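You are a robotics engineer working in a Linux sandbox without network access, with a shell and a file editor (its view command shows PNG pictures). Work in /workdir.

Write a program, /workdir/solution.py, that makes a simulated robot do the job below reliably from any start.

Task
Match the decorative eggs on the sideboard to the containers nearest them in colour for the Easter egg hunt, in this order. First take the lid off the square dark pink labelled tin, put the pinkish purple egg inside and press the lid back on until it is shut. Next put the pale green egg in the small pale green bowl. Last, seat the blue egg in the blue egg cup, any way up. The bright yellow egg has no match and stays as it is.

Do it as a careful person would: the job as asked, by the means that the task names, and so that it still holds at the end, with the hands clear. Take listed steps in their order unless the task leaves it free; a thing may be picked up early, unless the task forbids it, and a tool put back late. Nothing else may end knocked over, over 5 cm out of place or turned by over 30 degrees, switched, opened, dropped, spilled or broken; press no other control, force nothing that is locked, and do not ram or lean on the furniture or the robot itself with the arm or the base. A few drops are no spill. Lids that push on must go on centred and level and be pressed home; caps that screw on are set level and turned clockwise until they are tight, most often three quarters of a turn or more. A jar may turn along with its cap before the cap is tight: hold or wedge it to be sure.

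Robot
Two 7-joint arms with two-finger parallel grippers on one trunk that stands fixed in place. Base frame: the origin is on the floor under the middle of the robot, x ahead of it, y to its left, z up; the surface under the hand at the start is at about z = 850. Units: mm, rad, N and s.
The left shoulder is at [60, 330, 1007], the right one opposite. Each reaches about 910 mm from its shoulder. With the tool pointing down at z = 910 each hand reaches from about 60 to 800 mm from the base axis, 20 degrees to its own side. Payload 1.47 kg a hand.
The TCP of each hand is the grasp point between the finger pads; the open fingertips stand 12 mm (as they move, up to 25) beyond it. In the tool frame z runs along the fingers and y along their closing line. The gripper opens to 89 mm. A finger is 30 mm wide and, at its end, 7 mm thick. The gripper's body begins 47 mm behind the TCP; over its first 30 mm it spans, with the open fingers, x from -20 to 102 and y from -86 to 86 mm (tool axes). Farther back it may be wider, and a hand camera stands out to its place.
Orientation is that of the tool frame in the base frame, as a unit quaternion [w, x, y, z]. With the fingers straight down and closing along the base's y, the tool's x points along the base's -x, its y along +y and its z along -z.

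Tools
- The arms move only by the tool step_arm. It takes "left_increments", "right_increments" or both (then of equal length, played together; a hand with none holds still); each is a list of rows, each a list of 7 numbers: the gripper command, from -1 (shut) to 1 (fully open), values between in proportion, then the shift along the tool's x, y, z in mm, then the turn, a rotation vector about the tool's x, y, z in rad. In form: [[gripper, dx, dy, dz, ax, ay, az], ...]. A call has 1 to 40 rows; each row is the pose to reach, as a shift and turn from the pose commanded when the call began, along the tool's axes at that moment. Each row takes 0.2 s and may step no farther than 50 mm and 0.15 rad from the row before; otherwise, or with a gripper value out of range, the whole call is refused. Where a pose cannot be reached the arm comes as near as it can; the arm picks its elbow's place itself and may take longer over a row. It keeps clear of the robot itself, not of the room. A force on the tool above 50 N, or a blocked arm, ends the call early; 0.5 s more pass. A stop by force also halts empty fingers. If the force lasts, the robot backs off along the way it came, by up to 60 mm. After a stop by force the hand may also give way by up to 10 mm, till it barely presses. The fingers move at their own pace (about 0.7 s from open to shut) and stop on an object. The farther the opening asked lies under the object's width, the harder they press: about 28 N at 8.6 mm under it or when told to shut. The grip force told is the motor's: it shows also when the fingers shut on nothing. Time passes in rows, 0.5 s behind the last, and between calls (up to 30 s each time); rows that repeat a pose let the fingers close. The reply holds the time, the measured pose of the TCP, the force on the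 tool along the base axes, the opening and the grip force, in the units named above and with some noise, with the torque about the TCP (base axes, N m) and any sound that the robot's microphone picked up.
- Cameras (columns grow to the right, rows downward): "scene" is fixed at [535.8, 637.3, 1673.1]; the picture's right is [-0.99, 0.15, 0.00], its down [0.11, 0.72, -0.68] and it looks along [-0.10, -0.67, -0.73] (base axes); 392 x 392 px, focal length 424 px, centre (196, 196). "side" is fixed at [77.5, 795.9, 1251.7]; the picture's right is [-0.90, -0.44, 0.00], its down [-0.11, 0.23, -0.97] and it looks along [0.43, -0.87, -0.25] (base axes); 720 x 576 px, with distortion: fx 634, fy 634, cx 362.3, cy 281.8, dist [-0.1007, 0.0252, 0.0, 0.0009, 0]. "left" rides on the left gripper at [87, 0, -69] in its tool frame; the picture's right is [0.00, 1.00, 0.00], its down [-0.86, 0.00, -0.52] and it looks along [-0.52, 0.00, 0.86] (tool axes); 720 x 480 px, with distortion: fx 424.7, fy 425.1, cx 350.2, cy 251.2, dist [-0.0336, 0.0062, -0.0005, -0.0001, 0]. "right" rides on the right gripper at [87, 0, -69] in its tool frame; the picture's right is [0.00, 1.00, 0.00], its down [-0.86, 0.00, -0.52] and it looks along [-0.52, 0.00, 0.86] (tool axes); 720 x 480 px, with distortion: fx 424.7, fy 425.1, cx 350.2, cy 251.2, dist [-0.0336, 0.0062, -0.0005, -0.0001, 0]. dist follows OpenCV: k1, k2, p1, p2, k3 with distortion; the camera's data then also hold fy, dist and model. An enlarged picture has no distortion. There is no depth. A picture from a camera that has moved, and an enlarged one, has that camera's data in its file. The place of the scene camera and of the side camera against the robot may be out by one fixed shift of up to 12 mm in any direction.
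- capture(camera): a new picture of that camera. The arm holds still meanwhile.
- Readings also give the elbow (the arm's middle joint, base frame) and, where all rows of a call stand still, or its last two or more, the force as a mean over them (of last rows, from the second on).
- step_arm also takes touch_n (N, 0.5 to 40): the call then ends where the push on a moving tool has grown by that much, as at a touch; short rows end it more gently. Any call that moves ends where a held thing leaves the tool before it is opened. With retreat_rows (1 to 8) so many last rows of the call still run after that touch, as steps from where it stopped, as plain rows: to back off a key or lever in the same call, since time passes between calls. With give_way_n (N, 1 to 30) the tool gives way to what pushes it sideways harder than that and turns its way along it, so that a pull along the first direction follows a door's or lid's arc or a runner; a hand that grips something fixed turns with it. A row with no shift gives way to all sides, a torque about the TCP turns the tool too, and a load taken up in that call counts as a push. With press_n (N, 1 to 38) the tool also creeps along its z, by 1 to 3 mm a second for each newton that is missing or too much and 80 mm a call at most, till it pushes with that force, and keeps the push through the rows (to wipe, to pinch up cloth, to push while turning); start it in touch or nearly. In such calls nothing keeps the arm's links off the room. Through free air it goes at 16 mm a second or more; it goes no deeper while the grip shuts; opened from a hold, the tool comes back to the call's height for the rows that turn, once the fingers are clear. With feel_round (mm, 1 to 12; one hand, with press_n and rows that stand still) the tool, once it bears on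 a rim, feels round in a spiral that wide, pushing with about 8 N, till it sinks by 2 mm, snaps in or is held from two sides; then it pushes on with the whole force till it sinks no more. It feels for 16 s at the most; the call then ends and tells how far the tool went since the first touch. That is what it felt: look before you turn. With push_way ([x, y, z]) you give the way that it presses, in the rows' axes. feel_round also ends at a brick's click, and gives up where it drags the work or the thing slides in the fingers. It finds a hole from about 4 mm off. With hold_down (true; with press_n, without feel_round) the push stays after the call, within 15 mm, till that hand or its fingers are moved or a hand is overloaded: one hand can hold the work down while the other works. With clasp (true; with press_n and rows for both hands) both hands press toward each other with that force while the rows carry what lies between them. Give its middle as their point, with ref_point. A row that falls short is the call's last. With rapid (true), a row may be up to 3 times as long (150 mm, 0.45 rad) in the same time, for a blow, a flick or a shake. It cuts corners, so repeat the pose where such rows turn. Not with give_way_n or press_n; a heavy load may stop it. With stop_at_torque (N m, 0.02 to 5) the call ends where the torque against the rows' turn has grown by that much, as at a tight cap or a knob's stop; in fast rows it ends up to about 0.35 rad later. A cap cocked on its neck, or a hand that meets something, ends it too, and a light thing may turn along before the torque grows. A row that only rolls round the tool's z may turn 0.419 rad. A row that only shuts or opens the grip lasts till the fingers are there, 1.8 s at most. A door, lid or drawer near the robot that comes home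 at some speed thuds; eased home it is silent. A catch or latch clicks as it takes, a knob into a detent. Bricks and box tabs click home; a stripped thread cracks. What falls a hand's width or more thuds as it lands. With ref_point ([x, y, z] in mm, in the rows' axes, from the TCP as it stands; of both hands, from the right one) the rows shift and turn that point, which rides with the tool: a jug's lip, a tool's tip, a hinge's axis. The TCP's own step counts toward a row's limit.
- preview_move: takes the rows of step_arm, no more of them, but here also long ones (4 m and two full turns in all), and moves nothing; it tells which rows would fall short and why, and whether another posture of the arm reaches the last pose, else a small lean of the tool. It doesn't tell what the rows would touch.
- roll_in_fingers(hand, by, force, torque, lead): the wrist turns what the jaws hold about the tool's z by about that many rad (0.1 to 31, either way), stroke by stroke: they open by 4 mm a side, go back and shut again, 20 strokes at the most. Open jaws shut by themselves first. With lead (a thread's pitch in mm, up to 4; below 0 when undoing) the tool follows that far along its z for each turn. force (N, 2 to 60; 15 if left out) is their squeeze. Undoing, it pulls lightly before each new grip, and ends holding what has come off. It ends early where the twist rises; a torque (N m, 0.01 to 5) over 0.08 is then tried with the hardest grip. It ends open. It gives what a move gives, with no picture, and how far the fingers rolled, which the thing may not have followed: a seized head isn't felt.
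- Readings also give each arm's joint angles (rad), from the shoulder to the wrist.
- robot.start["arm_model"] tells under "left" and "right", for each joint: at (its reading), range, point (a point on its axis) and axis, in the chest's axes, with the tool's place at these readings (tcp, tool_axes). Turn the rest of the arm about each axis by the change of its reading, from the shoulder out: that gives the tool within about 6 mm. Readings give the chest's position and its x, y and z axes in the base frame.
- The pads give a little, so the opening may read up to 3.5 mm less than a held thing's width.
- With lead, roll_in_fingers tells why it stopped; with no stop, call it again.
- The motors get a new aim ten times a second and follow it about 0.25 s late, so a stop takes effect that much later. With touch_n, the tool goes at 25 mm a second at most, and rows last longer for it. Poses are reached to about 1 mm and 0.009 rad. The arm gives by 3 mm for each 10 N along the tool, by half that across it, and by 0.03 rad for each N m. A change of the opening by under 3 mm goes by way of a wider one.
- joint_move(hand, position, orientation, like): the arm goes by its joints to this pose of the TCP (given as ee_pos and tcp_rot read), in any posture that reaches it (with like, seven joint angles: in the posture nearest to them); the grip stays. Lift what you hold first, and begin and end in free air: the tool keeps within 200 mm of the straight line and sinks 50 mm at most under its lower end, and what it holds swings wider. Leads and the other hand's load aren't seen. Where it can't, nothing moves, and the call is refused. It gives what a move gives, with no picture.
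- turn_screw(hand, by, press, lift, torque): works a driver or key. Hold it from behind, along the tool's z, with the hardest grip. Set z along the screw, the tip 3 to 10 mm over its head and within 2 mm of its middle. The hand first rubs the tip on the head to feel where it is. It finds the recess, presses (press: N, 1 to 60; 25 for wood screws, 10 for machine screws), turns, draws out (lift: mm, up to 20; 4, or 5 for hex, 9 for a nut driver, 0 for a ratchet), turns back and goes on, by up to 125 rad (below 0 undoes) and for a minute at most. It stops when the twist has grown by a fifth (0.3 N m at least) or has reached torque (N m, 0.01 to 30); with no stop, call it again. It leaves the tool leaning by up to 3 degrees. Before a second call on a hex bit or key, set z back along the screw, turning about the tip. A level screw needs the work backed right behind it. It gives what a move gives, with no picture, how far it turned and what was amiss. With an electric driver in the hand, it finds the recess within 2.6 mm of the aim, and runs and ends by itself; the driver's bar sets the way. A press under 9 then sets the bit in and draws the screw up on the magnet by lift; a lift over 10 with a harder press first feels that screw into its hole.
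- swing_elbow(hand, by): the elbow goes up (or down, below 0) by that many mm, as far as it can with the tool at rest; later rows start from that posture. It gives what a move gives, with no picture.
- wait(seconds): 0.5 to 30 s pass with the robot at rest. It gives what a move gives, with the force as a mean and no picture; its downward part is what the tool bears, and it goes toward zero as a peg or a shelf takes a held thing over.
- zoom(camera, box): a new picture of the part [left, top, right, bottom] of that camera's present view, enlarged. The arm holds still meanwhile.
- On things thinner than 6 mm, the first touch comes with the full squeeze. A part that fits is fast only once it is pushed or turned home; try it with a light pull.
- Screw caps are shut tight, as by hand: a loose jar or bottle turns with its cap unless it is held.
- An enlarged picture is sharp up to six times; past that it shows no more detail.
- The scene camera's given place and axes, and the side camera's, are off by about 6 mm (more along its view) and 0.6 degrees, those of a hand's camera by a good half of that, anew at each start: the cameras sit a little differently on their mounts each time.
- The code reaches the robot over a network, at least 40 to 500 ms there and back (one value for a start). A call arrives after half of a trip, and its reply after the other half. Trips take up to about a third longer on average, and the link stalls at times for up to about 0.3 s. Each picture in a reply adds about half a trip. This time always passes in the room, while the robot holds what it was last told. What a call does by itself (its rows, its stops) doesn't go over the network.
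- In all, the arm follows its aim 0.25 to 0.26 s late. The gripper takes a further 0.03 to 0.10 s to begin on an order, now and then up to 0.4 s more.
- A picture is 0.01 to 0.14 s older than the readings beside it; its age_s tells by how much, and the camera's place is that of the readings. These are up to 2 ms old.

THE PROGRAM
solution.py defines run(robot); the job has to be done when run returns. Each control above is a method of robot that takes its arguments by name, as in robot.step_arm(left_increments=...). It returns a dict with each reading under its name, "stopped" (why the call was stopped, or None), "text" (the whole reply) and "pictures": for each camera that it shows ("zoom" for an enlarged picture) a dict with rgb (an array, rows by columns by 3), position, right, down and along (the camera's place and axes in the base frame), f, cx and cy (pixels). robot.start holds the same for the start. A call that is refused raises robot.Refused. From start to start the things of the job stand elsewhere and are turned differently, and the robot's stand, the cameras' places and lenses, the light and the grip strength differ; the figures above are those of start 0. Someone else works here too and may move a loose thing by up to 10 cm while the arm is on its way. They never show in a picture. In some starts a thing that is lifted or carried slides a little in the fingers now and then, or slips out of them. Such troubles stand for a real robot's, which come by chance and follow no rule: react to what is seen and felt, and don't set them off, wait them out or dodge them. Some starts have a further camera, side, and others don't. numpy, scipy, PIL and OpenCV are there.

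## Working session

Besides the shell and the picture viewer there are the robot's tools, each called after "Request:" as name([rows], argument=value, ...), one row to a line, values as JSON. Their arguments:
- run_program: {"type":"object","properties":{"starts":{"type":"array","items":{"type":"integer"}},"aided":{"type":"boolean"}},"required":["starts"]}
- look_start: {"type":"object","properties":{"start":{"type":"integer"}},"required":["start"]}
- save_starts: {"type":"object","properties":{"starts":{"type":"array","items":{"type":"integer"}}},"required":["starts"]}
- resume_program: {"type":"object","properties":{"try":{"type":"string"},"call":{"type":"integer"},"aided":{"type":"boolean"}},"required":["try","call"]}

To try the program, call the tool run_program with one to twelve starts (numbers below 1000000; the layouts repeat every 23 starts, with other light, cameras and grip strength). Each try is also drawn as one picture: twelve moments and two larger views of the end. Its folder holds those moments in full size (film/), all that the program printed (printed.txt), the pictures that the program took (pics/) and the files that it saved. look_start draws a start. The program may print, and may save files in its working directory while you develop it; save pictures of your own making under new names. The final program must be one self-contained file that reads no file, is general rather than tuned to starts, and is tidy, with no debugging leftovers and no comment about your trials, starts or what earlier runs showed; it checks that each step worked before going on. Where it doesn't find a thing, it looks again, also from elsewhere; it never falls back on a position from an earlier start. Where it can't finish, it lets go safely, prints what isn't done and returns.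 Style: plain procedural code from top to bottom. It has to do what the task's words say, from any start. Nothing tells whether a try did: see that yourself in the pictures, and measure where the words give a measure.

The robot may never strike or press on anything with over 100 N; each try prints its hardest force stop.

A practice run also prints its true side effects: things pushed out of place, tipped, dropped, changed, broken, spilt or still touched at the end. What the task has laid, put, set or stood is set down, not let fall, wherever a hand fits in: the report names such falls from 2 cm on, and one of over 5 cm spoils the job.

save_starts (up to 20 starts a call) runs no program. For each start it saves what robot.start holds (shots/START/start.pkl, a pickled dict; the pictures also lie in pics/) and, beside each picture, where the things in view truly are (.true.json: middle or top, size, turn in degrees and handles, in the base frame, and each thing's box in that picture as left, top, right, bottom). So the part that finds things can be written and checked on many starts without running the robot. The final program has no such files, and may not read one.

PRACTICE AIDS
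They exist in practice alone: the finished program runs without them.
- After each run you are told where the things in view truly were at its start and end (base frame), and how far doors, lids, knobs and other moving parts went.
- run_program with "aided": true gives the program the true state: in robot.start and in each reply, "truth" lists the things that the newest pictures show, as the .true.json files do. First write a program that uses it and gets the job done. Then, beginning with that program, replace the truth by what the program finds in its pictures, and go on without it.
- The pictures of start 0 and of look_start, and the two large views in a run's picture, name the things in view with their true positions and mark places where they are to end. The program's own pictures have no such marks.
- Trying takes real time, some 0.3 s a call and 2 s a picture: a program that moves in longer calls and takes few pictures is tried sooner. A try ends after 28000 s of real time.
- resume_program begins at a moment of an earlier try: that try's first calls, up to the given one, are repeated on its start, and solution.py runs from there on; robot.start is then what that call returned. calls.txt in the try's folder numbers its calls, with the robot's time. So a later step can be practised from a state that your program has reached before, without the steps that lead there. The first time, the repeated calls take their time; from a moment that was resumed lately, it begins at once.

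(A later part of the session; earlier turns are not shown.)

View /workdir/view/one.jpg

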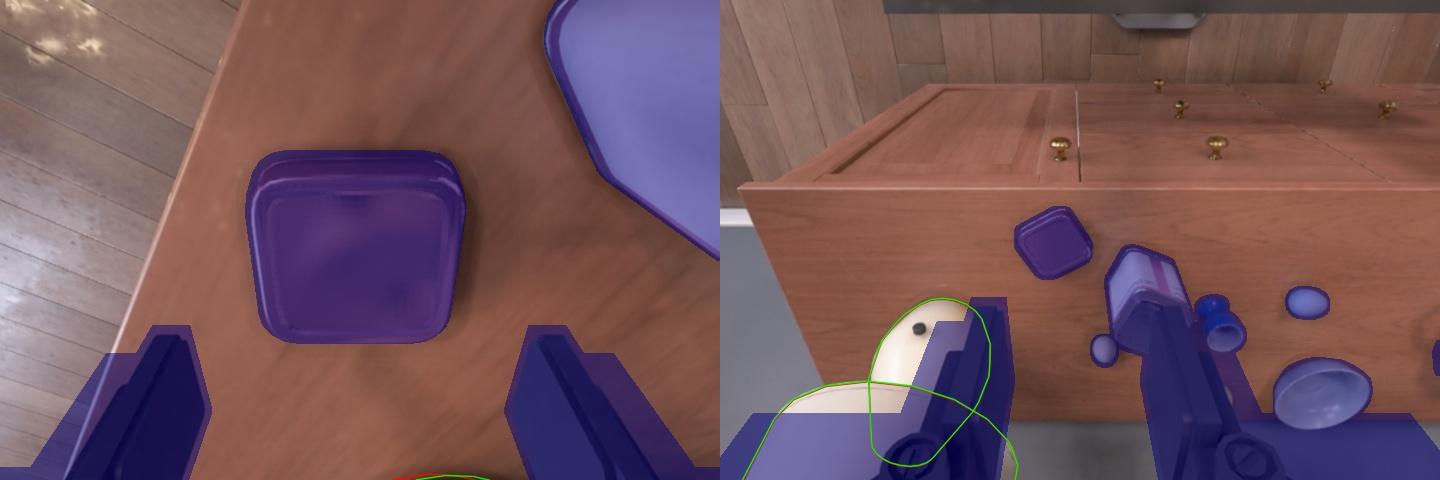

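```bash
cd /workdir && cat build.sh && wc -l src/*.py && cat src/1_head.py
```

```text
cd /workdir; B="src/1_head.py src/2_vision.py src/3_motion.py src/4_task.py"
case $1 in final) cat $B;; log) cat $B src/8_log.py;; truth) cat $B src/8_log.py src/layouts.txt src/9_truth.py;; esac > solution.py
  154 src/1_head.py
  350 src/2_vision.py
  308 src/3_motion.py
  578 src/4_task.py
   57 src/8_log.py
   34 src/9_truth.py
 1481 total
"""Match the decorative eggs to their containers.

The left hand holds the tin while the right hand pulls the lid off and keeps it. The left hand
lowers the pink egg into the tin, the right hand presses the lid home, and the left hand then sets
the green egg in the bowl and stands the blue egg in the egg cup.

Things are found by fitting their outlines to the pictures of the hand cameras. Every move is first
simulated with a model of the arm and checked against what was found. Units: mm, rad, N.
"""
import itertools

import cv2
import numpy as np
from scipy.sparse.csgraph import dijkstra
from scipy.spatial.distance import cdist
from scipy.spatial.transform import Rotation

HANDS = ("left", "right")
SIDES = {"left": 1, "right": -1}
UP = np.array([0.0, 0.0, 1.0])
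TABLE = 850.0
TABLE_DEPTH = 460.0
OPEN = 89.0
TIN_WIDTH, TIN_HEIGHT = 74.0, 113.0
TIN_WEIGHT = 2.7
LID_WIDTH, LID_HEIGHT, LID_SEAT = 82.0, 18.0, 98.0
CUP_HEIGHT = 62.0
BOWL_FLOOR = 6.0
EGGS = {"pink": (37.5, 50.0), "blue": (37.5, 50.0), "green": (33.0, 44.0), "yellow": (36.0, 50.0)}
BLUNT_SHARE = 0.43
ATTEMPTS = 5
TIN_SHIFT = 38.0
TINS = ("shut tin", "open tin")
HOMES = {"pink": "open tin", "green": "bowl", "blue": "cup"}
GOALS = {"pink": "the pink egg in the tin", "lid": "the lid pressed back on",
         "green": "the green egg in the bowl", "blue": "the blue egg in the egg cup"}
# Where to try the lid on the rim, the likeliest first: along the fingers' pads, across them, and turned.
TAPS = sorted(itertools.product((0, 1.4, -1.4, 2.8, -2.8), (0, 1.3, -1.3), (0, 0.02, -0.02)),
              key=lambda tap: np.linalg.norm(np.divide(tap, (1.3, 0.9, 0.013))))[:33]

# Round things as stacks of convex pieces, each a list of (radius, height).
PROFILES = {
    "bowl": [[(32, 0), (46, 8), (61, 25), (69, 46)]],
    "lamp": [[(56, 0), (70, 35), (76, 75), (70, 120), (35, 200)], [(130, 220), (105, 420)]],
    "teapot": [[(45, 0), (66, 30), (70, 58), (62, 92), (42, 116)]],
    "cup": [[(21, 0), (21, 2), (10, 13)], [(10, 13), (10, 26)], [(10, 26), (18, 31), (23, 39), (25, 62)]],
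}

link = {}     # the robot, its last readings and the place of the wall
arms = {}     # per hand: kinematic model, commanded pose, opening, camera mount and load
things = {}   # name -> place [x, y, z, yaw, tilt] of its foot (an egg: of its widest part)
done = set()  # the eggs that are in their containers, and the lid once it is pressed home
chance = np.random.default_rng(0)


class Trouble(Exception):
    """A step went wrong; it may be tried again from a fresh look."""


class NoWay(Trouble):
    """There is no room for a move, or the present grip does not do for it."""


def holder(name):
    return next((hand for hand in HANDS if arms[hand]["load"] == name), None)


def title(name):
    return name + " egg" if name in EGGS else name.split()[-1]


# ---------------------------------------------------------------- geometry

def turn(vector):
    return Rotation.from_rotvec(vector).as_matrix()


def heading(azimuth):
    return np.array([np.cos(azimuth), np.sin(azimuth), 0.0])


def wrap(angle, period=2 * np.pi):
    return (angle + period / 2) % period - period / 2


def attitude(place):
    """Axes of a thing: its z leans by the tilt towards the yaw."""
    cy, sy, ct, st = np.cos(place[3]), np.sin(place[3]), np.cos(place[4]), np.sin(place[4])
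    return np.array([[cy * ct, -sy, cy * st], [sy * ct, cy, sy * st], [-st, 0.0, ct]])


def fingertip(opening):
    """How far the fingertips stand beyond the TCP; they swing forward as they shut."""
    return np.sqrt(55.0 ** 2 - (opening / 2 - 9.0) ** 2) - 30.0


def round_piece(profile, count=20):
    angles = np.linspace(0, 2 * np.pi, count, endpoint=False)
    return np.array([[r * np.cos(a), r * np.sin(a), z] for r, z in profile for a in angles])


def square_piece(width, corner, heights):
    points = [(width / 2 - corner) * np.sqrt(2) * heading(np.pi / 4 + k * np.pi / 2)
              + corner * heading(k * np.pi / 2 + a) + z * UP
              for z in heights for k in range(4) for a in np.linspace(0, np.pi / 2, 5)]
    return np.array(points)


def egg_piece(width, length):
    profile = [(width / 2 * np.cos(a), length * np.sin(a) * (BLUNT_SHARE if a < 0 else 1 - BLUNT_SHARE))
               for a in np.linspace(-1.45, 1.45, 13)]
    return round_piece(profile, 16)


# What shows of each thing, as convex pieces; the larger things come first.
LID_SHAPE = np.vstack([square_piece(77.2, 14, [0.7]), square_piece(75.5, 15, [17.2]), square_piece(71, 14, [18.3])])
TIN_SHAPE = square_piece(73, 12, [0, LID_SEAT])
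SHAPES = {**{name: [round_piece(piece) for piece in pieces] for name, pieces in PROFILES.items()},
          "shut tin": [np.vstack([TIN_SHAPE, LID_SHAPE + (LID_SEAT + 1) * UP])],
          "open tin": [np.vstack([TIN_SHAPE, square_piece(71.5, 12, [TIN_HEIGHT + 1.5])])],
          "lid": [LID_SHAPE], **{name: [egg_piece(*size)] for name, size in EGGS.items()}}


def pose_of(place):
    return place[:3], attitude(place)


def displaced(pose, move):
    return pose[0] + move[:3], turn(move[3:]) @ pose[1]


def held_like(tool, pose):
    """A thing's offset and axes in the tool frame."""
    return tool[1].T @ (pose[0] - tool[0]), tool[1].T @ pose[1]


def pose_gap(pose, other):
    """How unlike two poses are, in mm; a turn counts by the way it makes at 60 mm."""
    return np.linalg.norm(pose[0] - other[0]) + 60 * Rotation.from_matrix(pose[1].T @ other[1]).magnitude()


def pieces_at(name, pose):
    return [pose[0] + piece @ pose[1].T for piece in SHAPES[name]]


def resting_places(name, x, y):
    """The ways in which a thing can rest on the sideboard at x, y."""
    if name in EGGS:
        width, length = EGGS[name]
        lying = [[x, y, TABLE + width / 2, yaw, np.pi / 2] for yaw in np.arange(8) * np.pi / 4]
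        return np.array([[x, y, TABLE + BLUNT_SHARE * length, 0.0, 0.0]] + lying)
    yaws = [0.0] if name in PROFILES else np.arange(6) * np.pi / 12
    return np.array([[x, y, TABLE, yaw, 0.0] for yaw in yaws])
```

```bash
cd /workdir && cat src/2_vision.py
```

```text
# ---------------------------------------------------------------- seeing

LENS = np.array([86.6, 0.0, -68.6])
LENS_AXES = np.array([[0, 1, 0], [-0.8563, 0, -0.5165], [-0.5165, 0, 0.8563]])
MOUNT_PLAY = np.array([3.0, 3.0, 6.0, 0.005, 0.005, 0.005])
# Outline edges of a finger, as (x, y beyond the pad, z from the tip): from, to, number of samples.
FINGER_EDGES = [((15, 2, -1.3), (15, 6, -1.3), 6), ((10, 0, -1.3), (-11, 0, -1.3), 16),
                ((-14.3, 0, -5), (-14.3, 0, -22), 12), ((15, 7.6, -2), (15, 7.6, -10), 8),
                ((9, 13.1, -15), (9, 13.1, -30), 10)]

# Tint and warmth of each thing, how far they range, and the share of the thing that shows them at the least.
COLOURS = {"wood": (0.36, 0.83, 0.14, 0.36, 1), "wall": (0.1, -0.04, 0.09, 0.18, 1),
           "lamp": (0.06, 0.42, 0.17, 0.4, 0.6), "teapot": (0.02, 0.25, 0.1, 0.28, 0.7),
           "bowl": (-0.08, 0.14, 0.11, 0.28, 0.7), "cup": (0.06, -1.1, 0.4, 0.8, 0.08),
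           "shut tin": (0.78, 0.5, 0.28, 0.55, 0.5), "lid": (0.78, 0.5, 0.28, 0.55, 0.5),
           "open tin": (0.15, 0.15, 0.25, 0.4, 0.6), "pink": (0.38, 0.05, 0.17, 0.3, 0.7),
           "blue": (0.04, -0.12, 0.11, 0.3, 0.7), "green": (-0.05, 0.36, 0.11, 0.33, 0.7),
           "yellow": (-0.63, 1.2, 0.3, 0.6, 0.7)}
SEEN, FOUND = 0.5, 0.66
EDGE = 0.3
OUTLINE_STEP = 2.5
TRIALS = chance.normal(size=(1000, 6)) * chance.uniform(0.3, 1.1, (1000, 1))
HANDLE_SWEEP = round_piece([(120, 50), (125, 115)])
BALL = egg_piece(2, 2)[::3]


def straighten(picture):
    """The picture without lens distortion, and its centre."""
    centre = np.array([picture["cx"], picture["cy"]]) - 0.5
    matrices = [np.array([[picture["f"], 0, centre[0]], [0, fy, centre[1]], [0, 0, 1]])
                for fy in (picture.get("fy", picture["f"]), picture["f"])]
    distortion = np.array(picture.get("dist", np.zeros(5)), float)
    return cv2.undistort(np.ascontiguousarray(picture["rgb"]), matrices[0], distortion, None, matrices[1]), centre


def fit_mount(picture, opening):
    """Shift and turn of a hand camera on its mount, from the fingers' edges; and how well they fit."""
    rgb, centre = straighten(picture)
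    image = np.log(cv2.GaussianBlur(rgb.astype(np.float32), (0, 0), 1.0) + 15)
    slopes = [cv2.Sobel(image, -1, 1 - k, k, ksize=1) / 2 for k in (0, 1)]
    finger = np.vstack([np.linspace(a, b, n) for a, b, n in FINGER_EDGES]) + [0, opening / 2, fingertip(opening)]
    along = np.vstack([np.tile(np.subtract(b, a), (n, 1)) for a, b, n in FINGER_EDGES])
    points = (np.vstack([finger, finger * [1, -1, 1]]) - LENS) @ LENS_AXES.T
    along = np.vstack([along, along * [1, -1, 1]]) @ LENS_AXES.T

    def pixels(local, mount):
        local = (local - mount[:3]) @ turn(mount[3:])
        return centre + picture["f"] * local[:, :2] / local[:, 2:]

    mount = np.zeros(6)
    normals = (pixels(points + 0.01 * along, mount) - pixels(points, mount))[:, ::-1] * [1, -1]
    normals /= np.linalg.norm(normals, axis=1, keepdims=True)

    def contrast(where):
        dx, dy = (cv2.remap(slope, where.astype(np.float32), None, cv2.INTER_LINEAR) for slope in slopes)
        return np.linalg.norm(dx * normals[:, :1] + dy * normals[:, 1:], axis=-1)

    across = np.arange(-10, 10.1, 0.6)
    shifts = np.array(list(itertools.product(np.arange(-22, 22.1, 1.25), across, across)))[:, ::-1]
    scores = []
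    for part in np.array_split(shifts, 10):
        local = points - part[:, None]
        scores.extend(np.minimum(contrast(centre + picture["f"] * local[..., :2] / local[..., 2:]), 0.04).mean(1))
    mount[:3] = shifts[np.argmax(scores)]
    for reach in (4, 3, 2, 2):
        now = pixels(points, mount)
        offsets = np.arange(-reach, reach + 0.01, 0.1)
        strength = contrast(now + offsets[:, None, None] * normals)
        errors = offsets[strength.argmax(0)]
        weights = np.minimum(strength.max(0) / 0.05, 1) / (1 + (3 * errors / reach) ** 2)
        jacobian = np.column_stack([((pixels(points, mount + step) - now) * normals).sum(1) / step.sum()
                                    for step in np.diag(MOUNT_PLAY / 100)])
        stiffness = jacobian.T @ (jacobian * weights[:, None]) + np.diag(MOUNT_PLAY ** -2)
        mount = mount + np.linalg.solve(stiffness, jacobian.T @ (weights * errors) - mount / MOUNT_PLAY ** 2)
    return mount, weights.reshape(2, -1).mean(1).min()


def project(view, points):
    local = (points - view["position"]) @ view["axes"].T
    return view["centre"] + view["f"] * local[..., :2] / np.maximum(local[..., 2:], 10.0)


def sample(image, pixels, outside=0):
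    """Values of an image at a table of pixels."""
    return cv2.remap(image, pixels.astype(np.float32), None, cv2.INTER_LINEAR, borderValue=outside)


def cover(view, pieces, grow=0):
    """A mask of what these convex pieces cover in the picture, grown by a few pixels."""
    mask = np.zeros(view["rgb"].shape[:2], np.uint8)
    for piece in pieces:
        piece = piece[(piece - view["position"]) @ view["axes"][2] > 10]
        if len(piece):
            hull = cv2.convexHull(np.round(project(view, piece) * 16).astype(np.int32))
            cv2.fillConvexPoly(mask, hull, 1, shift=4)
    return cv2.dilate(mask, np.ones((2 * grow + 1, 2 * grow + 1), np.uint8))


def sort_colours(rgb):
    """Tint and warmth of each pixel, which don't depend on how bright the light is."""
    red, green, blue = cv2.split(np.log(cv2.GaussianBlur(rgb.astype(np.float32), (0, 0), 1.0) + 4))
    return cv2.merge([red + 0.8 * blue - 1.8 * green, red - blue])


def colour_cast(rgb):
    """A camera's colour cast, from the wood of the sideboard."""
    colours = sort_colours(rgb)
    wood = colours[(colours[..., 0] > 0.18) & (colours[..., 0] < 0.58) & (colours[..., 1] > 0.55)]
    return (np.median(wood, axis=0) - COLOURS["wood"][:2]).astype(np.float32) if len(wood) > 5000 else 0


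def likeness(colours, name):
    """How much colours are like those of a thing, from 0 to 1."""
    tint, warmth, tint_range, warmth_range, _ = COLOURS[name]
    distance = np.hypot((colours[..., 0] - tint) / tint_range, (colours[..., 1] - warmth) / warmth_range)
    return np.clip(2.5 - 2 * distance, 0, 1).astype(np.float32)


def make_view(hand, picture):
    """A hand camera's picture, ready for measuring: true camera pose, edges, colours and what the robot hides."""
    rgb, centre = straighten(picture)
    mount, axes = arms[hand]["mount"], np.array([picture["right"], picture["down"], picture["along"]], float)
    view = {"hand": hand, "rgb": rgb, "centre": centre, "f": picture["f"],
            "colours": sort_colours(rgb) - arms[hand]["cast"],
            "position": picture["position"] + mount[:3] @ axes, "axes": turn(mount[3:]).T @ axes,
            "shades": np.log(cv2.GaussianBlur(rgb.astype(np.float32), (0, 0), 0.8) + 12)}
    view["wood"] = likeness(view["colours"], "wood")
    view["tool"] = picture["position"] - axes.T @ LENS_AXES @ LENS, axes.T @ LENS_AXES
    tip, pad = fingertip(arms[hand]["opening"]), arms[hand]["opening"] / 2
    boxes = [list(itertools.product((-16, 16), (side * (pad + near), side * (pad + far)), (tip - back, tip - front)))
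             for side in (-1, 1) for near, far, back, front in ((0, 8, 42, 0), (5, 15, 42, 10), (2, 45, 60, 38))]
    other = other_hand(hand)
    centres, radii, _ = arm_balls(other, posture(other)[None], arms[other]["opening"])
    balls = [centre + (radius + 5) * BALL for centre, radius in zip(centres[0], radii)]
    view["robot"] = cover(view, [view["tool"][0] + np.array(box) @ view["tool"][1].T for box in boxes] + balls, 3)
    view["robot"][(rgb == 0).all(-1)] = 1
    return view


def outline(view, name, pose, hidden):
    """Points along the part of a thing's outline that is in view, its normals there, and how much of it that is."""
    rings = []
    for piece in pieces_at(name, pose):
        hull = cv2.convexHull(project(view, piece).astype(np.float32), returnPoints=False)[:, 0]
        rings.append(piece[np.append(hull, hull[0])])
    points, normals = [], []
    for ring in rings:
        legs = np.diff(project(view, ring), axis=0)
        lengths = np.append(0, np.cumsum(np.linalg.norm(legs, axis=1)))
        along = np.arange(0.1, min(lengths[-1], 20000), OUTLINE_STEP)
        points.append(np.column_stack([np.interp(along, lengths, column) for column in ring.T]))
        normals.append((legs[:, ::-1] * [1, -1] / np.diff(lengths)[:, None])[np.searchsorted(lengths, along) - 1])
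    points, normals = np.vstack(points), np.vstack(normals)
    pixels, outer = project(view, points), np.ones(len(points), bool)
    for ring in rings if len(rings) > 1 else ():
        corners = project(view, ring)
        legs, spokes = np.diff(corners, axis=0), (pixels + 1.5 * normals)[:, None] - corners[:-1]
        outer &= (legs[:, 0] * spokes[..., 1] - legs[:, 1] * spokes[..., 0] < 0).any(1)
    ahead = (points - view["position"]) @ view["axes"][2] > 20
    visible = np.flatnonzero(outer & ahead & (sample(hidden, pixels[None], 1)[0] == 0)) if ahead.any() else []
    some = visible[::1 + len(visible) // 120]
    return points[some], normals[some], len(visible) / np.clip(outer.sum(), 1, 500 / OUTLINE_STEP)


def edge_profiles(view, pixels, normals, reach):
    """Along each normal, in half pixels: how much it looks as if a thing ended there."""
    lines = pixels[:, None] + np.arange(-2 * reach - 8, 2 * reach + 9)[:, None] / 2 * normals[:, None]
    shades = cv2.remap(view["shades"], lines.astype(np.float32), None, cv2.INTER_LINEAR, borderMode=cv2.BORDER_REPLICATE)
    wood = sample(view["wood"], lines)
    contrast = np.linalg.norm(shades[:, 11:-5] - shades[:, 5:-11], axis=-1) ** 2
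    return contrast / (contrast + EDGE ** 2) * (0.6 + 0.4 * wood[:, 16:]) * (1 - 0.6 * wood[:, :-16])


def fit(view, name, pose, freedoms, hidden, scales):
    """Move a thing within its freedoms (rows of shift and turn) till its outline lies on the picture's edges."""
    amounts = np.zeros(len(freedoms))
    for scale in scales:
        now = displaced(pose, amounts @ freedoms)
        points, normals, _ = outline(view, name, now, hidden)
        if len(points) < 8:
            break
        pixels = project(view, points)
        moves = freedoms[:, None, :3] + np.cross(freedoms[:, None, 3:], points - now[0])
        slopes = 100 * ((project(view, points + moves / 100) - pixels) * normals).sum(-1)
        reach = int(np.clip(2 * scale * np.linalg.norm(slopes, axis=0).max(), 3, 90))
        profiles = cv2.GaussianBlur(edge_profiles(view, pixels, normals, reach), (0, 1), reach / 6)
        steps = scale * TRIALS[:, :len(freedoms)]
        columns = np.clip(np.round(2 * (steps @ slopes + reach)).astype(int), 0, 4 * reach)
        scores = profiles[np.arange(len(points)), columns].mean(1) - 0.002 * scale * ((amounts + steps) ** 2).sum(1)
        amounts = amounts + steps[np.argsort(-scores)[:8]].mean(0)
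    return displaced(pose, amounts @ freedoms)


def edge_support(view, name, pose, hidden):
    """How well a thing's outline lies on edges (0 to 1), and the share of it that is in view."""
    points, normals, share = outline(view, name, pose, hidden)
    if len(points) < 8:
        return 0.0, 0.0
    play = (3.0 if name in ("lamp", "teapot") else 0.8) * view["f"] / np.linalg.norm(pose[0] - view["position"])
    profiles = edge_profiles(view, project(view, points), normals, int(play + 0.9))
    return np.minimum(profiles.max(1) / 0.65, 1).mean() * 0.85 + 0.15 * profiles[:, profiles.shape[1] // 2].mean(), share


def colour_shares(view, name, pose, hidden):
    """How much of a thing's own colour shows in its place and how much wood; of a tin, at its top."""
    pieces = pieces_at(name, pose)
    if name in TINS:
        pieces = [pieces[0][pieces[0][:, 2] > pose[0][2] + TIN_HEIGHT]]
    colours = view["colours"][cover(view, pieces) > hidden][::3]
    if len(colours) < 25:
        return 0.0, 0.0
    # The cup is white inside, and at times only its inside shows.
    own = np.clip(likeness(colours, name).mean() / COLOURS[name][4], 0.7 * (name == "cup"), 1)
    return own, likeness(colours, "wood").mean()


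def best_place(view, name, places, hidden, least_share):
    """Fit a thing from each of these places on; the first has the benefit of the doubt. Gives support and place."""
    size = np.ptp(SHAPES[name][0][:, 0]) / 7
    freedoms = np.array([[size, 0, 0, 0, 0, 0], [0, size, 0, 0, 0, 0], [0, 0, 0, 0, 0, 0.2]])
    fits = []
    for k, place in enumerate(places):
        turns = name not in PROFILES and (name not in EGGS or place[4] > 1)
        pose = fit(view, name, pose_of(place), freedoms[:2 + turns], hidden, (1.2, 0.7, 0.3, 0.12, 0.06))
        support, share = edge_support(view, name, pose, hidden)
        yaw = np.arctan2(-pose[1][0, 1], pose[1][1, 1])
        fits.append((support * min(1, share / least_share) ** 2 + 0.01 * (k == 0), np.array([*pose[0], yaw, place[4]])))
    return max(fits, key=lambda entry: entry[0])


def match(view, name, places, hidden, least_share):
    """The place near these at which a thing matches the picture best, in outline and colour; and how well."""
    support, place = best_place(view, name, places, hidden, least_share)
    own, wood = colour_shares(view, name, pose_of(place), hidden)
    return support * own * np.clip(1.15 - 1.5 * wood, 0, 1), place


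def likely_spots(view, name, hidden):
    """Where on the sideboard a thing may be, by colour alone."""
    shape = np.vstack(pieces_at(name, pose_of(resting_places(name, 0, 0)[0])))
    shape = shape[shape[:, 2] < TABLE + 150]
    spacing = min(np.ptp(shape[:, 0]), 100) / 6
    xs = np.arange(link["wall"] - TABLE_DEPTH, link["wall"] - 10, spacing)
    ys = np.arange(-WORK_WIDTH / 2, WORK_WIDTH / 2, spacing)
    grid = np.stack(np.broadcast_arrays(xs[:, None], ys, 0), axis=-1)
    inner = 0.75 * shape[np.linspace(0, len(shape) - 1, 14).astype(int)] + 0.25 * shape.mean(0)
    evidence = (likeness(view["colours"], name) + 0.5 - 1.5 * view["wood"]) * (1 - hidden)
    evidence *= 0.5 + 0.5 * cover(view, [grid[::4, ::4].reshape(-1, 3) + TABLE * UP], 4)
    score = sum(sample(evidence, project(view, grid + point)) for point in inner) / len(inner)
    peaks = (score - 0.6 * cv2.blur(score, (13, 13))) * (score > 0.2)
    rows, columns = np.nonzero((peaks > 0.25) & (peaks == cv2.dilate(peaks, np.ones((7, 7)))))
    return [grid[rows[k], columns[k], :2] for k in np.argsort(-peaks[rows, columns])[:4]]


def load_pose(view):
    (position, rotation), (offset, axes) = view["tool"], arms[view["hand"]]["hold"]
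    return position + rotation @ offset, rotation @ axes


def hidden_for(view, name):
    """What the robot, its load and the other things hide of a thing."""
    pieces = [piece for other, place in things.items() if other not in forms(name)
              for piece in pieces_at(other, pose_of(place))]
    if "teapot" in things and name != "teapot":
        pieces.append(things["teapot"][:3] + HANDLE_SWEEP)
    if arms[view["hand"]]["load"]:
        pieces += pieces_at(arms[view["hand"]]["load"], load_pose(view))
    return view["robot"] | cover(view, pieces, 3)


def forms(name):
    return TINS if name in TINS else (name,)


def remember(name, place):
    for form in forms(name):
        things.pop(form, None)
    things[name] = place
    done.discard("lid" if name == "open tin" else name)


def recognise(view):
    """Bring the things' places up to date from a view. Gives the names of those that it shows."""
    seen = set()
    for name, place in list(things.items()):
        hidden = hidden_for(view, name)
        places = [place, *resting_places(name, *place[:2])] if name in EGGS else [place]
        if outline(view, name, pose_of(place), hidden)[2] > 0.15:
            quality, fitted = match(view, name, places, hidden, 0.45)
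            if quality > SEEN:
                seen.add(name)
                things[name] = fitted
            elif colour_shares(view, name, pose_of(place), hidden)[1] > 0.5:
                del things[name]
    for name in SHAPES:
        if not (holder(name) or seen.intersection(forms(name))) and (name != "lid" or "open tin" in things):
            hidden = hidden_for(view, name)
            finds = [match(view, name, resting_places(name, *spot), hidden, 0.4 if name == "lamp" else 0.7)
                     for spot in likely_spots(view, name, hidden)
                     if all(np.linalg.norm(spot - things[form][:2]) < 140 for form in forms(name) if form in things)]
            quality, place = max(finds, key=lambda entry: entry[0], default=(0, None))
            if quality > FOUND:
                remember(name, place)
                seen.add(name)
    return seen


def egg_inside(view, name):
    """Whether a view shows an egg in its container."""
    home = things[HOMES[name]]
    body = pieces_at(HOMES[name], pose_of(home))[-1]
    mouth, hidden = body[body[:, 2] > body[:, 2].max() - 1], view["robot"]
    if HOMES[name] == "cup":
        places = [np.array([*home[:2], TABLE + CUP_HEIGHT - 6, 0, tilt]) for tilt in (0, np.pi)]
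    else:
        hidden = hidden | cv2.dilate(1 - cover(view, [mouth]), np.ones((9, 9), np.uint8))
        spots = [home[:2]] + [home[:2] + 18 * heading(home[3] + k * np.pi / 3)[:2] for k in range(6)]
        places = [place + [0, 0, BOWL_FLOOR, 0, 0] for spot in spots for place in resting_places(name, *spot)[:5]]
    return match(view, name, places, hidden, 0.45)[0] > 0.42


def refit_load(view):
    """Follow a load that has slid or turned in the fingers."""
    hand, name = view["hand"], arms[view["hand"]]["load"]
    pose, hidden = load_pose(view), view["robot"] * (name == "lid")
    ways = np.kron(np.eye(2), view["tool"][1].T)[[0, 2, 4, 1, 3, 5]] * np.c_[[4, 3, 0.2, 1, 0.15, 0.15]]
    fits = [pose] + [fit(view, name, pose, freedoms, hidden, (1.5, 0.8, 0.4, 0.2, 0.08))
                     for freedoms in (ways[:1], ways[:6 if name in EGGS else 3])]
    supports = [edge_support(view, name, each, hidden)[0] - doubt for each, doubt in zip(fits, (0.03, 0, 0.06))]
    arms[hand]["hold"] = held_like(view["tool"], fits[np.argmax(supports)])


def find_wall(views):
    """The x at which the sideboard's wood ends at the wall, or None."""
    xs = np.arange(500.0, 1000.0, 2.0)
    points = np.stack(np.broadcast_arrays(xs[:, None], np.arange(-400.0, 400.0, 5.0), TABLE), axis=-1)
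    votes = sum((sample(view["wood"], project(view, points - [10, 0, 0]))
                 * sample(likeness(view["colours"], "wall") * (1 - view["robot"]), project(view, points + [10, 0, 0]))).sum(1)
                for view in views)
    return float(np.median(xs[votes > 0.7 * votes.max()])) if votes.max() >= 20 else None


def look(hand):
    """Take a picture with a hand's camera and learn from it where things are. Gives the view."""
    view = make_view(hand, link["robot"].capture(camera=hand)["pictures"][hand])
    if arms[hand]["load"]:
        refit_load(view)
    view["seen"] = recognise(view)
    return view
```

```bash
cd /workdir && cat src/3_motion.py
```

```text
# ---------------------------------------------------------------- planning

# Room that each thing takes up, as upright prisms: half width, corner radius, bottom, top.
BULK = {"lamp": [(90, 90, 0, 220), (135, 135, 215, 320), (122, 122, 320, 425)],
        "teapot": [(75, 75, 0, 150), (130, 130, 0, 120)], "bowl": [(70, 70, 0, 46)], "cup": [(26, 26, 0, 62)],
        "shut tin": [(41, 15, 0, 116)], "open tin": [(37, 12, 0, 113)], "lid": [(41, 15, 0, 18)],
        **{name: [(26, 26, -20, 26)] for name in EGGS}}
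# Balls that fill the hand (x, y, z in the tool frame, radius) and a finger (y beyond the pad, z from the tip).
HAND_BALLS = [(0, -30, -71, 26), (0, 0, -71, 26), (0, 30, -71, 26), (0, -20, -105, 37), (0, 20, -105, 37),
              (0, -18, -138, 40), (0, 18, -138, 40), (-42, -12, -104, 22), (-42, 12, -104, 22),
              (91, 0, -82, 23), (66, 0, -101, 12), (0, 0, -175, 44)]
FINGER_BALLS = [(-11, 3.5, -4, 5), (11, 3.5, -4, 5), (-11, 3.5, -20, 5), (11, 3.5, -20, 5), (0, 6, -18, 8),
                (0, 6, -34, 10), (0, 11, -48, 9), (0, 24, -59, 10), (0, 36, -73, 11)]
UPPER_ARM = 65.0
# Balls that fill the arm: joint, way along its axis, joint and way along that axis too, radius.
ARM_BALLS = [(6, -60, 6, 0, 45), (6, -115, 6, 0, 45), (5, 0, 5, -35, 50), (5, 0, 5, 35, 50),
             (4, -70, 5, -30, 50), (4, -70, 5, 30, 50), (4, -140, 5, 0, 58), (4, -205, 5, 0, 52), (4, -270, 5, 0, 55),
             (4, -335, 5, 0, 55), (3, 0, 3, -40, UPPER_ARM), (3, 0, 3, 40, UPPER_ARM),
             (2, -60, 2, 0, UPPER_ARM), (2, -140, 2, 0, UPPER_ARM)]
FINGER_MARGIN, HAND_MARGIN, ARM_MARGIN = 4.0, 7.0, 15.0
AMPLE = 3.0                       # so many margins of room are all that a move needs
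WRIST, STRETCH = 247.0, 735.0     # the wrist's way behind the TCP, and its greatest way from the shoulder
POSTS = [(60, 330, 1007, 90), (60, -330, 1007, 90), (-110, 0, 1600, 100)]   # the robot's own: x, y, top, radius
WORK_WIDTH = 1300.0


def frame(azimuth, pitch):
    """Tool axes with the fingers towards the azimuth and pitched down (degrees); level, the camera is on top."""
    ahead, pitch = heading(azimuth), np.radians(pitch)
    x, z = ahead * np.sin(pitch) + UP * np.cos(pitch), ahead * np.cos(pitch) - UP * np.sin(pitch)
    return np.column_stack([x, np.cross(z, x), z])


def other_hand(hand):
    return HANDS[1 - HANDS.index(hand)]


def posture(hand):
    return np.array(link["readings"][hand + "_joint angles"], float)


def tool_pose(hand):
    w, x, y, z = link["readings"][hand + "_tcp_rot"]
    return np.array(link["readings"][hand + "_ee_pos"], float), Rotation.from_quat([x, y, z, w]).as_matrix()


def kinematics(hand, postures):
    """For rows of joint angles: the tool's positions and axes, and each joint's point and axis."""
    model = arms[hand]["model"]
    rotation, shift = np.tile(np.eye(3), (len(postures), 1, 1)), model["chest"]
    points, axes = [], []
    for point, axis, angles in zip(model["point"], model["axis"], (postures - model["at"]).T):
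        points.append(rotation @ point + shift)
        axes.append(rotation @ axis)
        rotation = rotation @ turn(angles[:, None] * axis)
        shift = points[-1] - rotation @ point
    return rotation @ model["tcp"] + shift, rotation @ model["tool_axes"].T, np.stack(points, 1), np.stack(axes, 1)


def solve(hand, postures, positions, rotations, rounds):
    """Follow tool poses with the least joint motion. Gives the postures and their ease (1 is just enough)."""
    for _ in range(rounds):
        position, rotation, points, axes = kinematics(hand, postures)
        error = np.hstack([(positions - position) / 300,
                           Rotation.from_matrix(rotations @ rotation.transpose(0, 2, 1)).as_rotvec()])
        jacobian = np.concatenate([np.cross(axes, position[:, None] - points) / 300, axes], axis=2)
        square = jacobian.transpose(0, 2, 1) @ jacobian
        step = (jacobian @ np.linalg.solve(square + 1e-3 * np.eye(6), error[..., None]))[..., 0]
        postures = postures + step / np.maximum(1, 2 * abs(step).max(1, keepdims=True))
    low, high = arms[hand]["model"]["range"].T
    ease = np.minimum(np.minimum(postures - low, high - postures).min(1) / 0.12,
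                      np.sqrt(abs(np.linalg.eigvalsh(square)[:, 0])) / 0.08)
    return postures, np.where(np.linalg.norm(error, axis=1) < 0.005, ease, -1.0)


def hand_balls(hand, positions, rotations, opening):
    """The hand and its load as balls: centres for each pose, radii and margins."""
    finger = np.array(FINGER_BALLS) + [0, opening / 2, fingertip(opening), 0]
    local = np.vstack([HAND_BALLS, finger, finger * [1, -1, 1, 1]])
    if arms[hand]["load"]:
        corners = SHAPES[arms[hand]["load"]][0][::5] @ arms[hand]["hold"][1].T + arms[hand]["hold"][0]
        local = np.vstack([local, np.column_stack([corners, np.full(len(corners), 4.0)])])
    margins = np.where(np.arange(len(local)) < len(HAND_BALLS), HAND_MARGIN, FINGER_MARGIN)
    return positions[:, None] + local[:, :3] @ rotations.transpose(0, 2, 1), local[:, 3], margins


def arm_balls(hand, postures, opening):
    """The whole arm as balls: centres for each posture, radii and margins."""
    positions, rotations, points, axes = kinematics(hand, postures)
    sense = arms[hand]["model"]["sense"]
    arm = [points[:, a] + way * sense[a] * axes[:, a] + aside * axes[:, b] for a, way, b, aside, _ in ARM_BALLS]
    centres, radii, margins = hand_balls(hand, positions, rotations, opening)
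    return (np.hstack([centres, np.stack(arm, 1)]), np.append(radii, np.array(ARM_BALLS)[:, 4]),
            np.append(margins, np.full(len(arm), ARM_MARGIN)))


def distance_to(name, place, points):
    """How far points are from the room that a thing takes up."""
    local = (points - place[:3]) @ turn(place[3] * UP)
    gaps = []
    for half, corner, bottom, top in BULK[name]:
        aside = np.linalg.norm(np.maximum(abs(local[..., :2]) - (half - corner), 0), axis=-1) - corner
        above = np.maximum(bottom - local[..., 2], local[..., 2] - top)
        gaps.append(np.hypot(np.maximum(aside, 0), np.maximum(above, 0)) + np.minimum(np.maximum(aside, above), 0))
    return np.min(gaps, axis=0)


def clearance(hand, balls, touching=(), partner=None):
    """Room round each set of balls, in margins (1 is just enough). The fingers may be at what they are touching.

    The other arm counts as it stands, or in all the postures given as partner.
    """
    centres, radii, margins = balls
    gaps = np.minimum(link["wall"] - centres[..., 0], WORK_WIDTH / 2 - abs(centres[..., 1]))
    around = {"table": centres[..., 2] - TABLE, **{name: distance_to(name, things[name], centres) for name in things}}
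    for name, gap in around.items():
        gaps = np.minimum(gaps, gap + 1000 * (name in touching) * (margins == FINGER_MARGIN))
    for x, y, top, radius in POSTS:
        gap = np.linalg.norm(np.minimum([x, y, top] - centres, [np.inf, np.inf, 0]), axis=-1) - radius
        gaps = np.minimum(gaps, gap + 1000 * (radii == UPPER_ARM))
    other = other_hand(hand)
    theirs, sizes, _ = arm_balls(other, posture(other)[None] if partner is None else partner, arms[other]["opening"])
    for their in theirs:
        gaps = np.minimum(gaps, (cdist(centres.reshape(-1, 3), their) - sizes).min(1).reshape(gaps.shape))
    return ((gaps - radii) / margins).min(1)


def follow(hand, postures, start, end, opening, touching, partner=None):
    """Simulate straight moves between poses. Gives the last postures and the least ease or clearance."""
    (positions, rotations), least = start, np.inf
    turns = Rotation.from_matrix(rotations.transpose(0, 2, 1) @ end[1]).as_rotvec()
    count = 2 + int(max(np.linalg.norm(end[0] - positions, axis=1).max() / 30, abs(turns).max() / 0.15))
    for share in np.linspace(0, 1, count):
        postures, ease = solve(hand, postures, positions + share * (end[0] - positions),
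                               rotations @ turn(share * turns), 4)
        room = clearance(hand, arm_balls(hand, postures, opening), touching, partner)
        least = np.minimum(least, np.minimum(ease, room))
    return postures, least


def rank(hand, options, opening, touching=(), partner=None):
    """Rank options (hover pose, end pose, cost), best first: index, hover posture, end posture, worth."""
    if not options:
        return []
    hovers, ends = ([np.array([option[k][part] for option in options]) for part in (0, 1)] for k in (0, 1))
    costs, model = np.array([option[2] for option in options]), arms[hand]["model"]
    room = np.minimum(*(clearance(hand, hand_balls(hand, *poses, opening), touching, partner) for poses in (hovers, ends)))
    stretch = np.linalg.norm(ends[0] - WRIST * ends[1][..., 2] - model["point"][0] - model["chest"], axis=1)
    room = np.minimum(room, (STRETCH - stretch) / 15)
    seeds = chance.uniform(-1, 1, (30, 7)) * [1.1, 0.8, 1.5, 0.7, 2.8, 1.4, 3]
    seeds = np.vstack([posture(hand), seeds + [0.7, 0, 0, 1.6, 0, 0.9, 0]])
    order = [k for k in np.argsort(costs - np.minimum(room, AMPLE)) if room[k] >= 1]
    ranked = []
    while order and not ranked:
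        index, order = np.repeat(order[:40], len(seeds)), order[40:]
        goals = [part[index] for part in ends]
        postures = solve(hand, np.tile(seeds, (len(index) // len(seeds), 1)), *goals, 22)[0]
        postures, ease = solve(hand, wrap(postures), *goals, 1)
        keep = (ease >= 1) & (abs(postures[:, 2]) < 2.2)
        if not keep.any():
            continue
        index, postures = index[keep], postures[keep]
        firsts, least = follow(hand, postures, [part[index] for part in ends], [part[index] for part in hovers],
                               opening, touching, partner)
        worth = np.minimum(least, AMPLE) - costs[index] - 0.1 * np.linalg.norm(firsts - posture(hand), axis=1)
        for k in np.argsort(-worth):
            alike = [abs(entry[1] - firsts[k]).max() < 1 for entry in ranked if entry[0] == index[k]]
            if least[k] >= 1 and len(alike) < 2 and not any(alike):
                ranked.append((index[k], firsts[k], postures[k], worth[k]))
    return ranked


def rank_with_sequel(ranked, sequel):
    """Rank anew by what can follow: the sequel of an entry gives the ranked options of the next move."""
    pairs = list(itertools.islice(((entry, after) for entry in ranked for after in sequel(entry)[:1]), 8))
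    return sorted([(*entry[:3], entry[3] + after[3]) for entry, after in pairs], key=lambda entry: -entry[3])


def route(hand, goal):
    """Postures that lead to the goal with room to spare, or None. A load is kept low."""
    here, opening, (low, high) = posture(hand), arms[hand]["opening"], arms[hand]["model"]["range"].T
    drift = [-60, 60 * SIDES[hand], 140]
    shares = np.clip(chance.uniform(-0.4, 1.4, (160, 1)), 0, 1)
    sizes = chance.uniform(0.1, 1, shares.shape)
    bases, ends = here + shares * (goal - here), kinematics(hand, np.array([here, goal]))[0]
    positions = ends[0] + shares * (ends[1] - ends[0]) + sizes * chance.normal(drift, 110, (len(shares), 3))
    nodes = solve(hand, bases, positions, kinematics(hand, bases)[1], 10)[0]
    nodes = np.clip(nodes + sizes ** 2 * chance.normal(0, 0.15, nodes.shape), low + 0.1, high - 0.1)
    nodes = np.vstack([here, goal, nodes[clearance(hand, arm_balls(hand, nodes, opening)) >= AMPLE]])
    heights = (kinematics(hand, nodes)[0][:, 2] - TABLE) / (200 if arms[hand]["load"] else 2000)
    costs = cdist(nodes, nodes, "chebyshev") + 0.5 + heights + heights[:, None]
    checked = set()
    while len(checked) < 500:
        distances, before = dijkstra(costs, indices=0, return_predecessors=True)
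        if distances[1] > 1000:
            break
        chain = [1]
        while chain[0]:
            chain.insert(0, before[chain[0]])
        fresh = [leg for leg in zip(chain, chain[1:]) if leg not in checked]
        if not fresh:
            return nodes[chain]
        for a, b in fresh:
            checked.update([(a, b), (b, a)])
            way = np.linspace(nodes[a], nodes[b], 4 + int(abs(nodes[a] - nodes[b]).max() / 0.03))
            room = clearance(hand, arm_balls(hand, way, opening))
            wanted = min(AMPLE + 1, room[0], room[-1])
            blocked = room.min() < min(2.0, 0.8 * wanted, wanted - 0.1)
            costs[a, b] = costs[b, a] = costs[a, b] + (1000 if blocked else max(0, wanted - room.min()))
    return None


# ---------------------------------------------------------------- moving

def note(reply, hand, aim):
    """Keep a move's readings and the pose now commanded; notice a load that has left the fingers."""
    link["readings"] = reply
    arms[hand]["aim"] = tool_pose(hand) if reply["stopped"] else aim
    for each in HANDS:
        load = arms[each]["load"]
        if load and reply[each + "_gripper_width"] < arms[each]["opening"] - 6:
            arms[each]["load"] = None
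            raise Trouble(f"the {title(load)} has slipped out of the fingers")
    return reply["stopped"]


def step(hand, rows, aim, **options):
    rows = [[arms[hand]["command"], *map(float, row)] for row in rows]
    return note(link["robot"].step_arm(**{hand + "_increments": rows}, **options), hand, aim)


def set_fingers(hand, opening):
    """Ask for an opening; gives the opening that the fingers reach."""
    arms[hand]["load"], arms[hand]["command"] = None, float(np.clip(2 * opening / OPEN - 1, -1, 1))
    step(hand, np.zeros((3, 6)), arms[hand]["aim"])
    arms[hand]["opening"] = link["readings"][hand + "_gripper_width"]
    return arms[hand]["opening"]


def burden(hand):
    """The weight that a hand bears."""
    step(hand, np.zeros((12, 6)), arms[hand]["aim"])
    return -link["readings"][hand + "_mean force"][2]


def glide(hand, position, rotation, pace=25.0, touch=None):
    """Move straight to a pose, easing in and out. Gives True where a touch ended the move early."""
    here, axes = arms[hand]["aim"]
    move = np.concatenate([axes.T @ (position - here), Rotation.from_matrix(axes.T @ rotation).as_rotvec()])
    count = int(np.clip(1.6 * max(np.linalg.norm(move[:3]) / pace, np.linalg.norm(move[3:]) / 0.12) + 1, 2, 38))
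    shares = 0.5 - 0.5 * np.cos(np.pi * np.minimum(np.arange(1, count + 2) / count, 1))
    if step(hand, shares[:, None] * move, (position, rotation), **({"touch_n": touch} if touch else {})):
        if touch:
            return True
        raise Trouble(f"the {hand} hand was stopped on its way")
    if np.linalg.norm(tool_pose(hand)[0] - position) > 5 + 0.4 * (touch or 0):
        raise Trouble(f"the {hand} hand fell short of its aim")
    return False


def shift(hand, offset, **options):
    position, rotation = arms[hand]["aim"]
    return glide(hand, position + offset, rotation, **options)


def withdraw(hand):
    """Take a hand back along the way by which it went in."""
    while arms[hand]["way out"]:
        glide(hand, *arms[hand]["way out"].pop())


def hop(hand, goal):
    """Go a short way by the joints; what they refuse is done in halves, and at last in a straight line."""
    position, rotation = (part[0] for part in kinematics(hand, goal[None])[:2])
    x, y, z, w = Rotation.from_matrix(rotation).as_quat().tolist()
    try:
        reply = link["robot"].joint_move(hand=hand, position=position.tolist(), orientation=[w, x, y, z],
                                         like=goal.tolist())
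    except link["robot"].Refused:
        if abs(goal - posture(hand)).max() > 0.3:
            hop(hand, (posture(hand) + goal) / 2)
            hop(hand, goal)
        else:
            glide(hand, position, rotation)
        return
    if note(reply, hand, (position, rotation)):
        raise Trouble(f"the {hand} hand was stopped on its way")


def go_along(hand, chain):
    """Follow a route. Gives False where the arm has strayed from it on the way."""
    for start, end in zip(chain, chain[1:]):
        stops = np.linspace(start, end, 2 + int(abs(end - start)[:6].max() / 0.7))
        for here, there in zip(stops, stops[1:]):
            if abs(posture(hand) - here).max() > 0.3:
                return False
            hop(hand, there)
    return True


def travel(hand, ranked):
    """Go to the hover posture of the best ranked option that has a route; gives the option's index."""
    for index, goal, _, _ in ranked[:6] * 2:
        chain = route(hand, goal)
        if chain is not None and go_along(hand, chain):
            return index
    raise NoWay(f"the {hand} arm has no free way")
```

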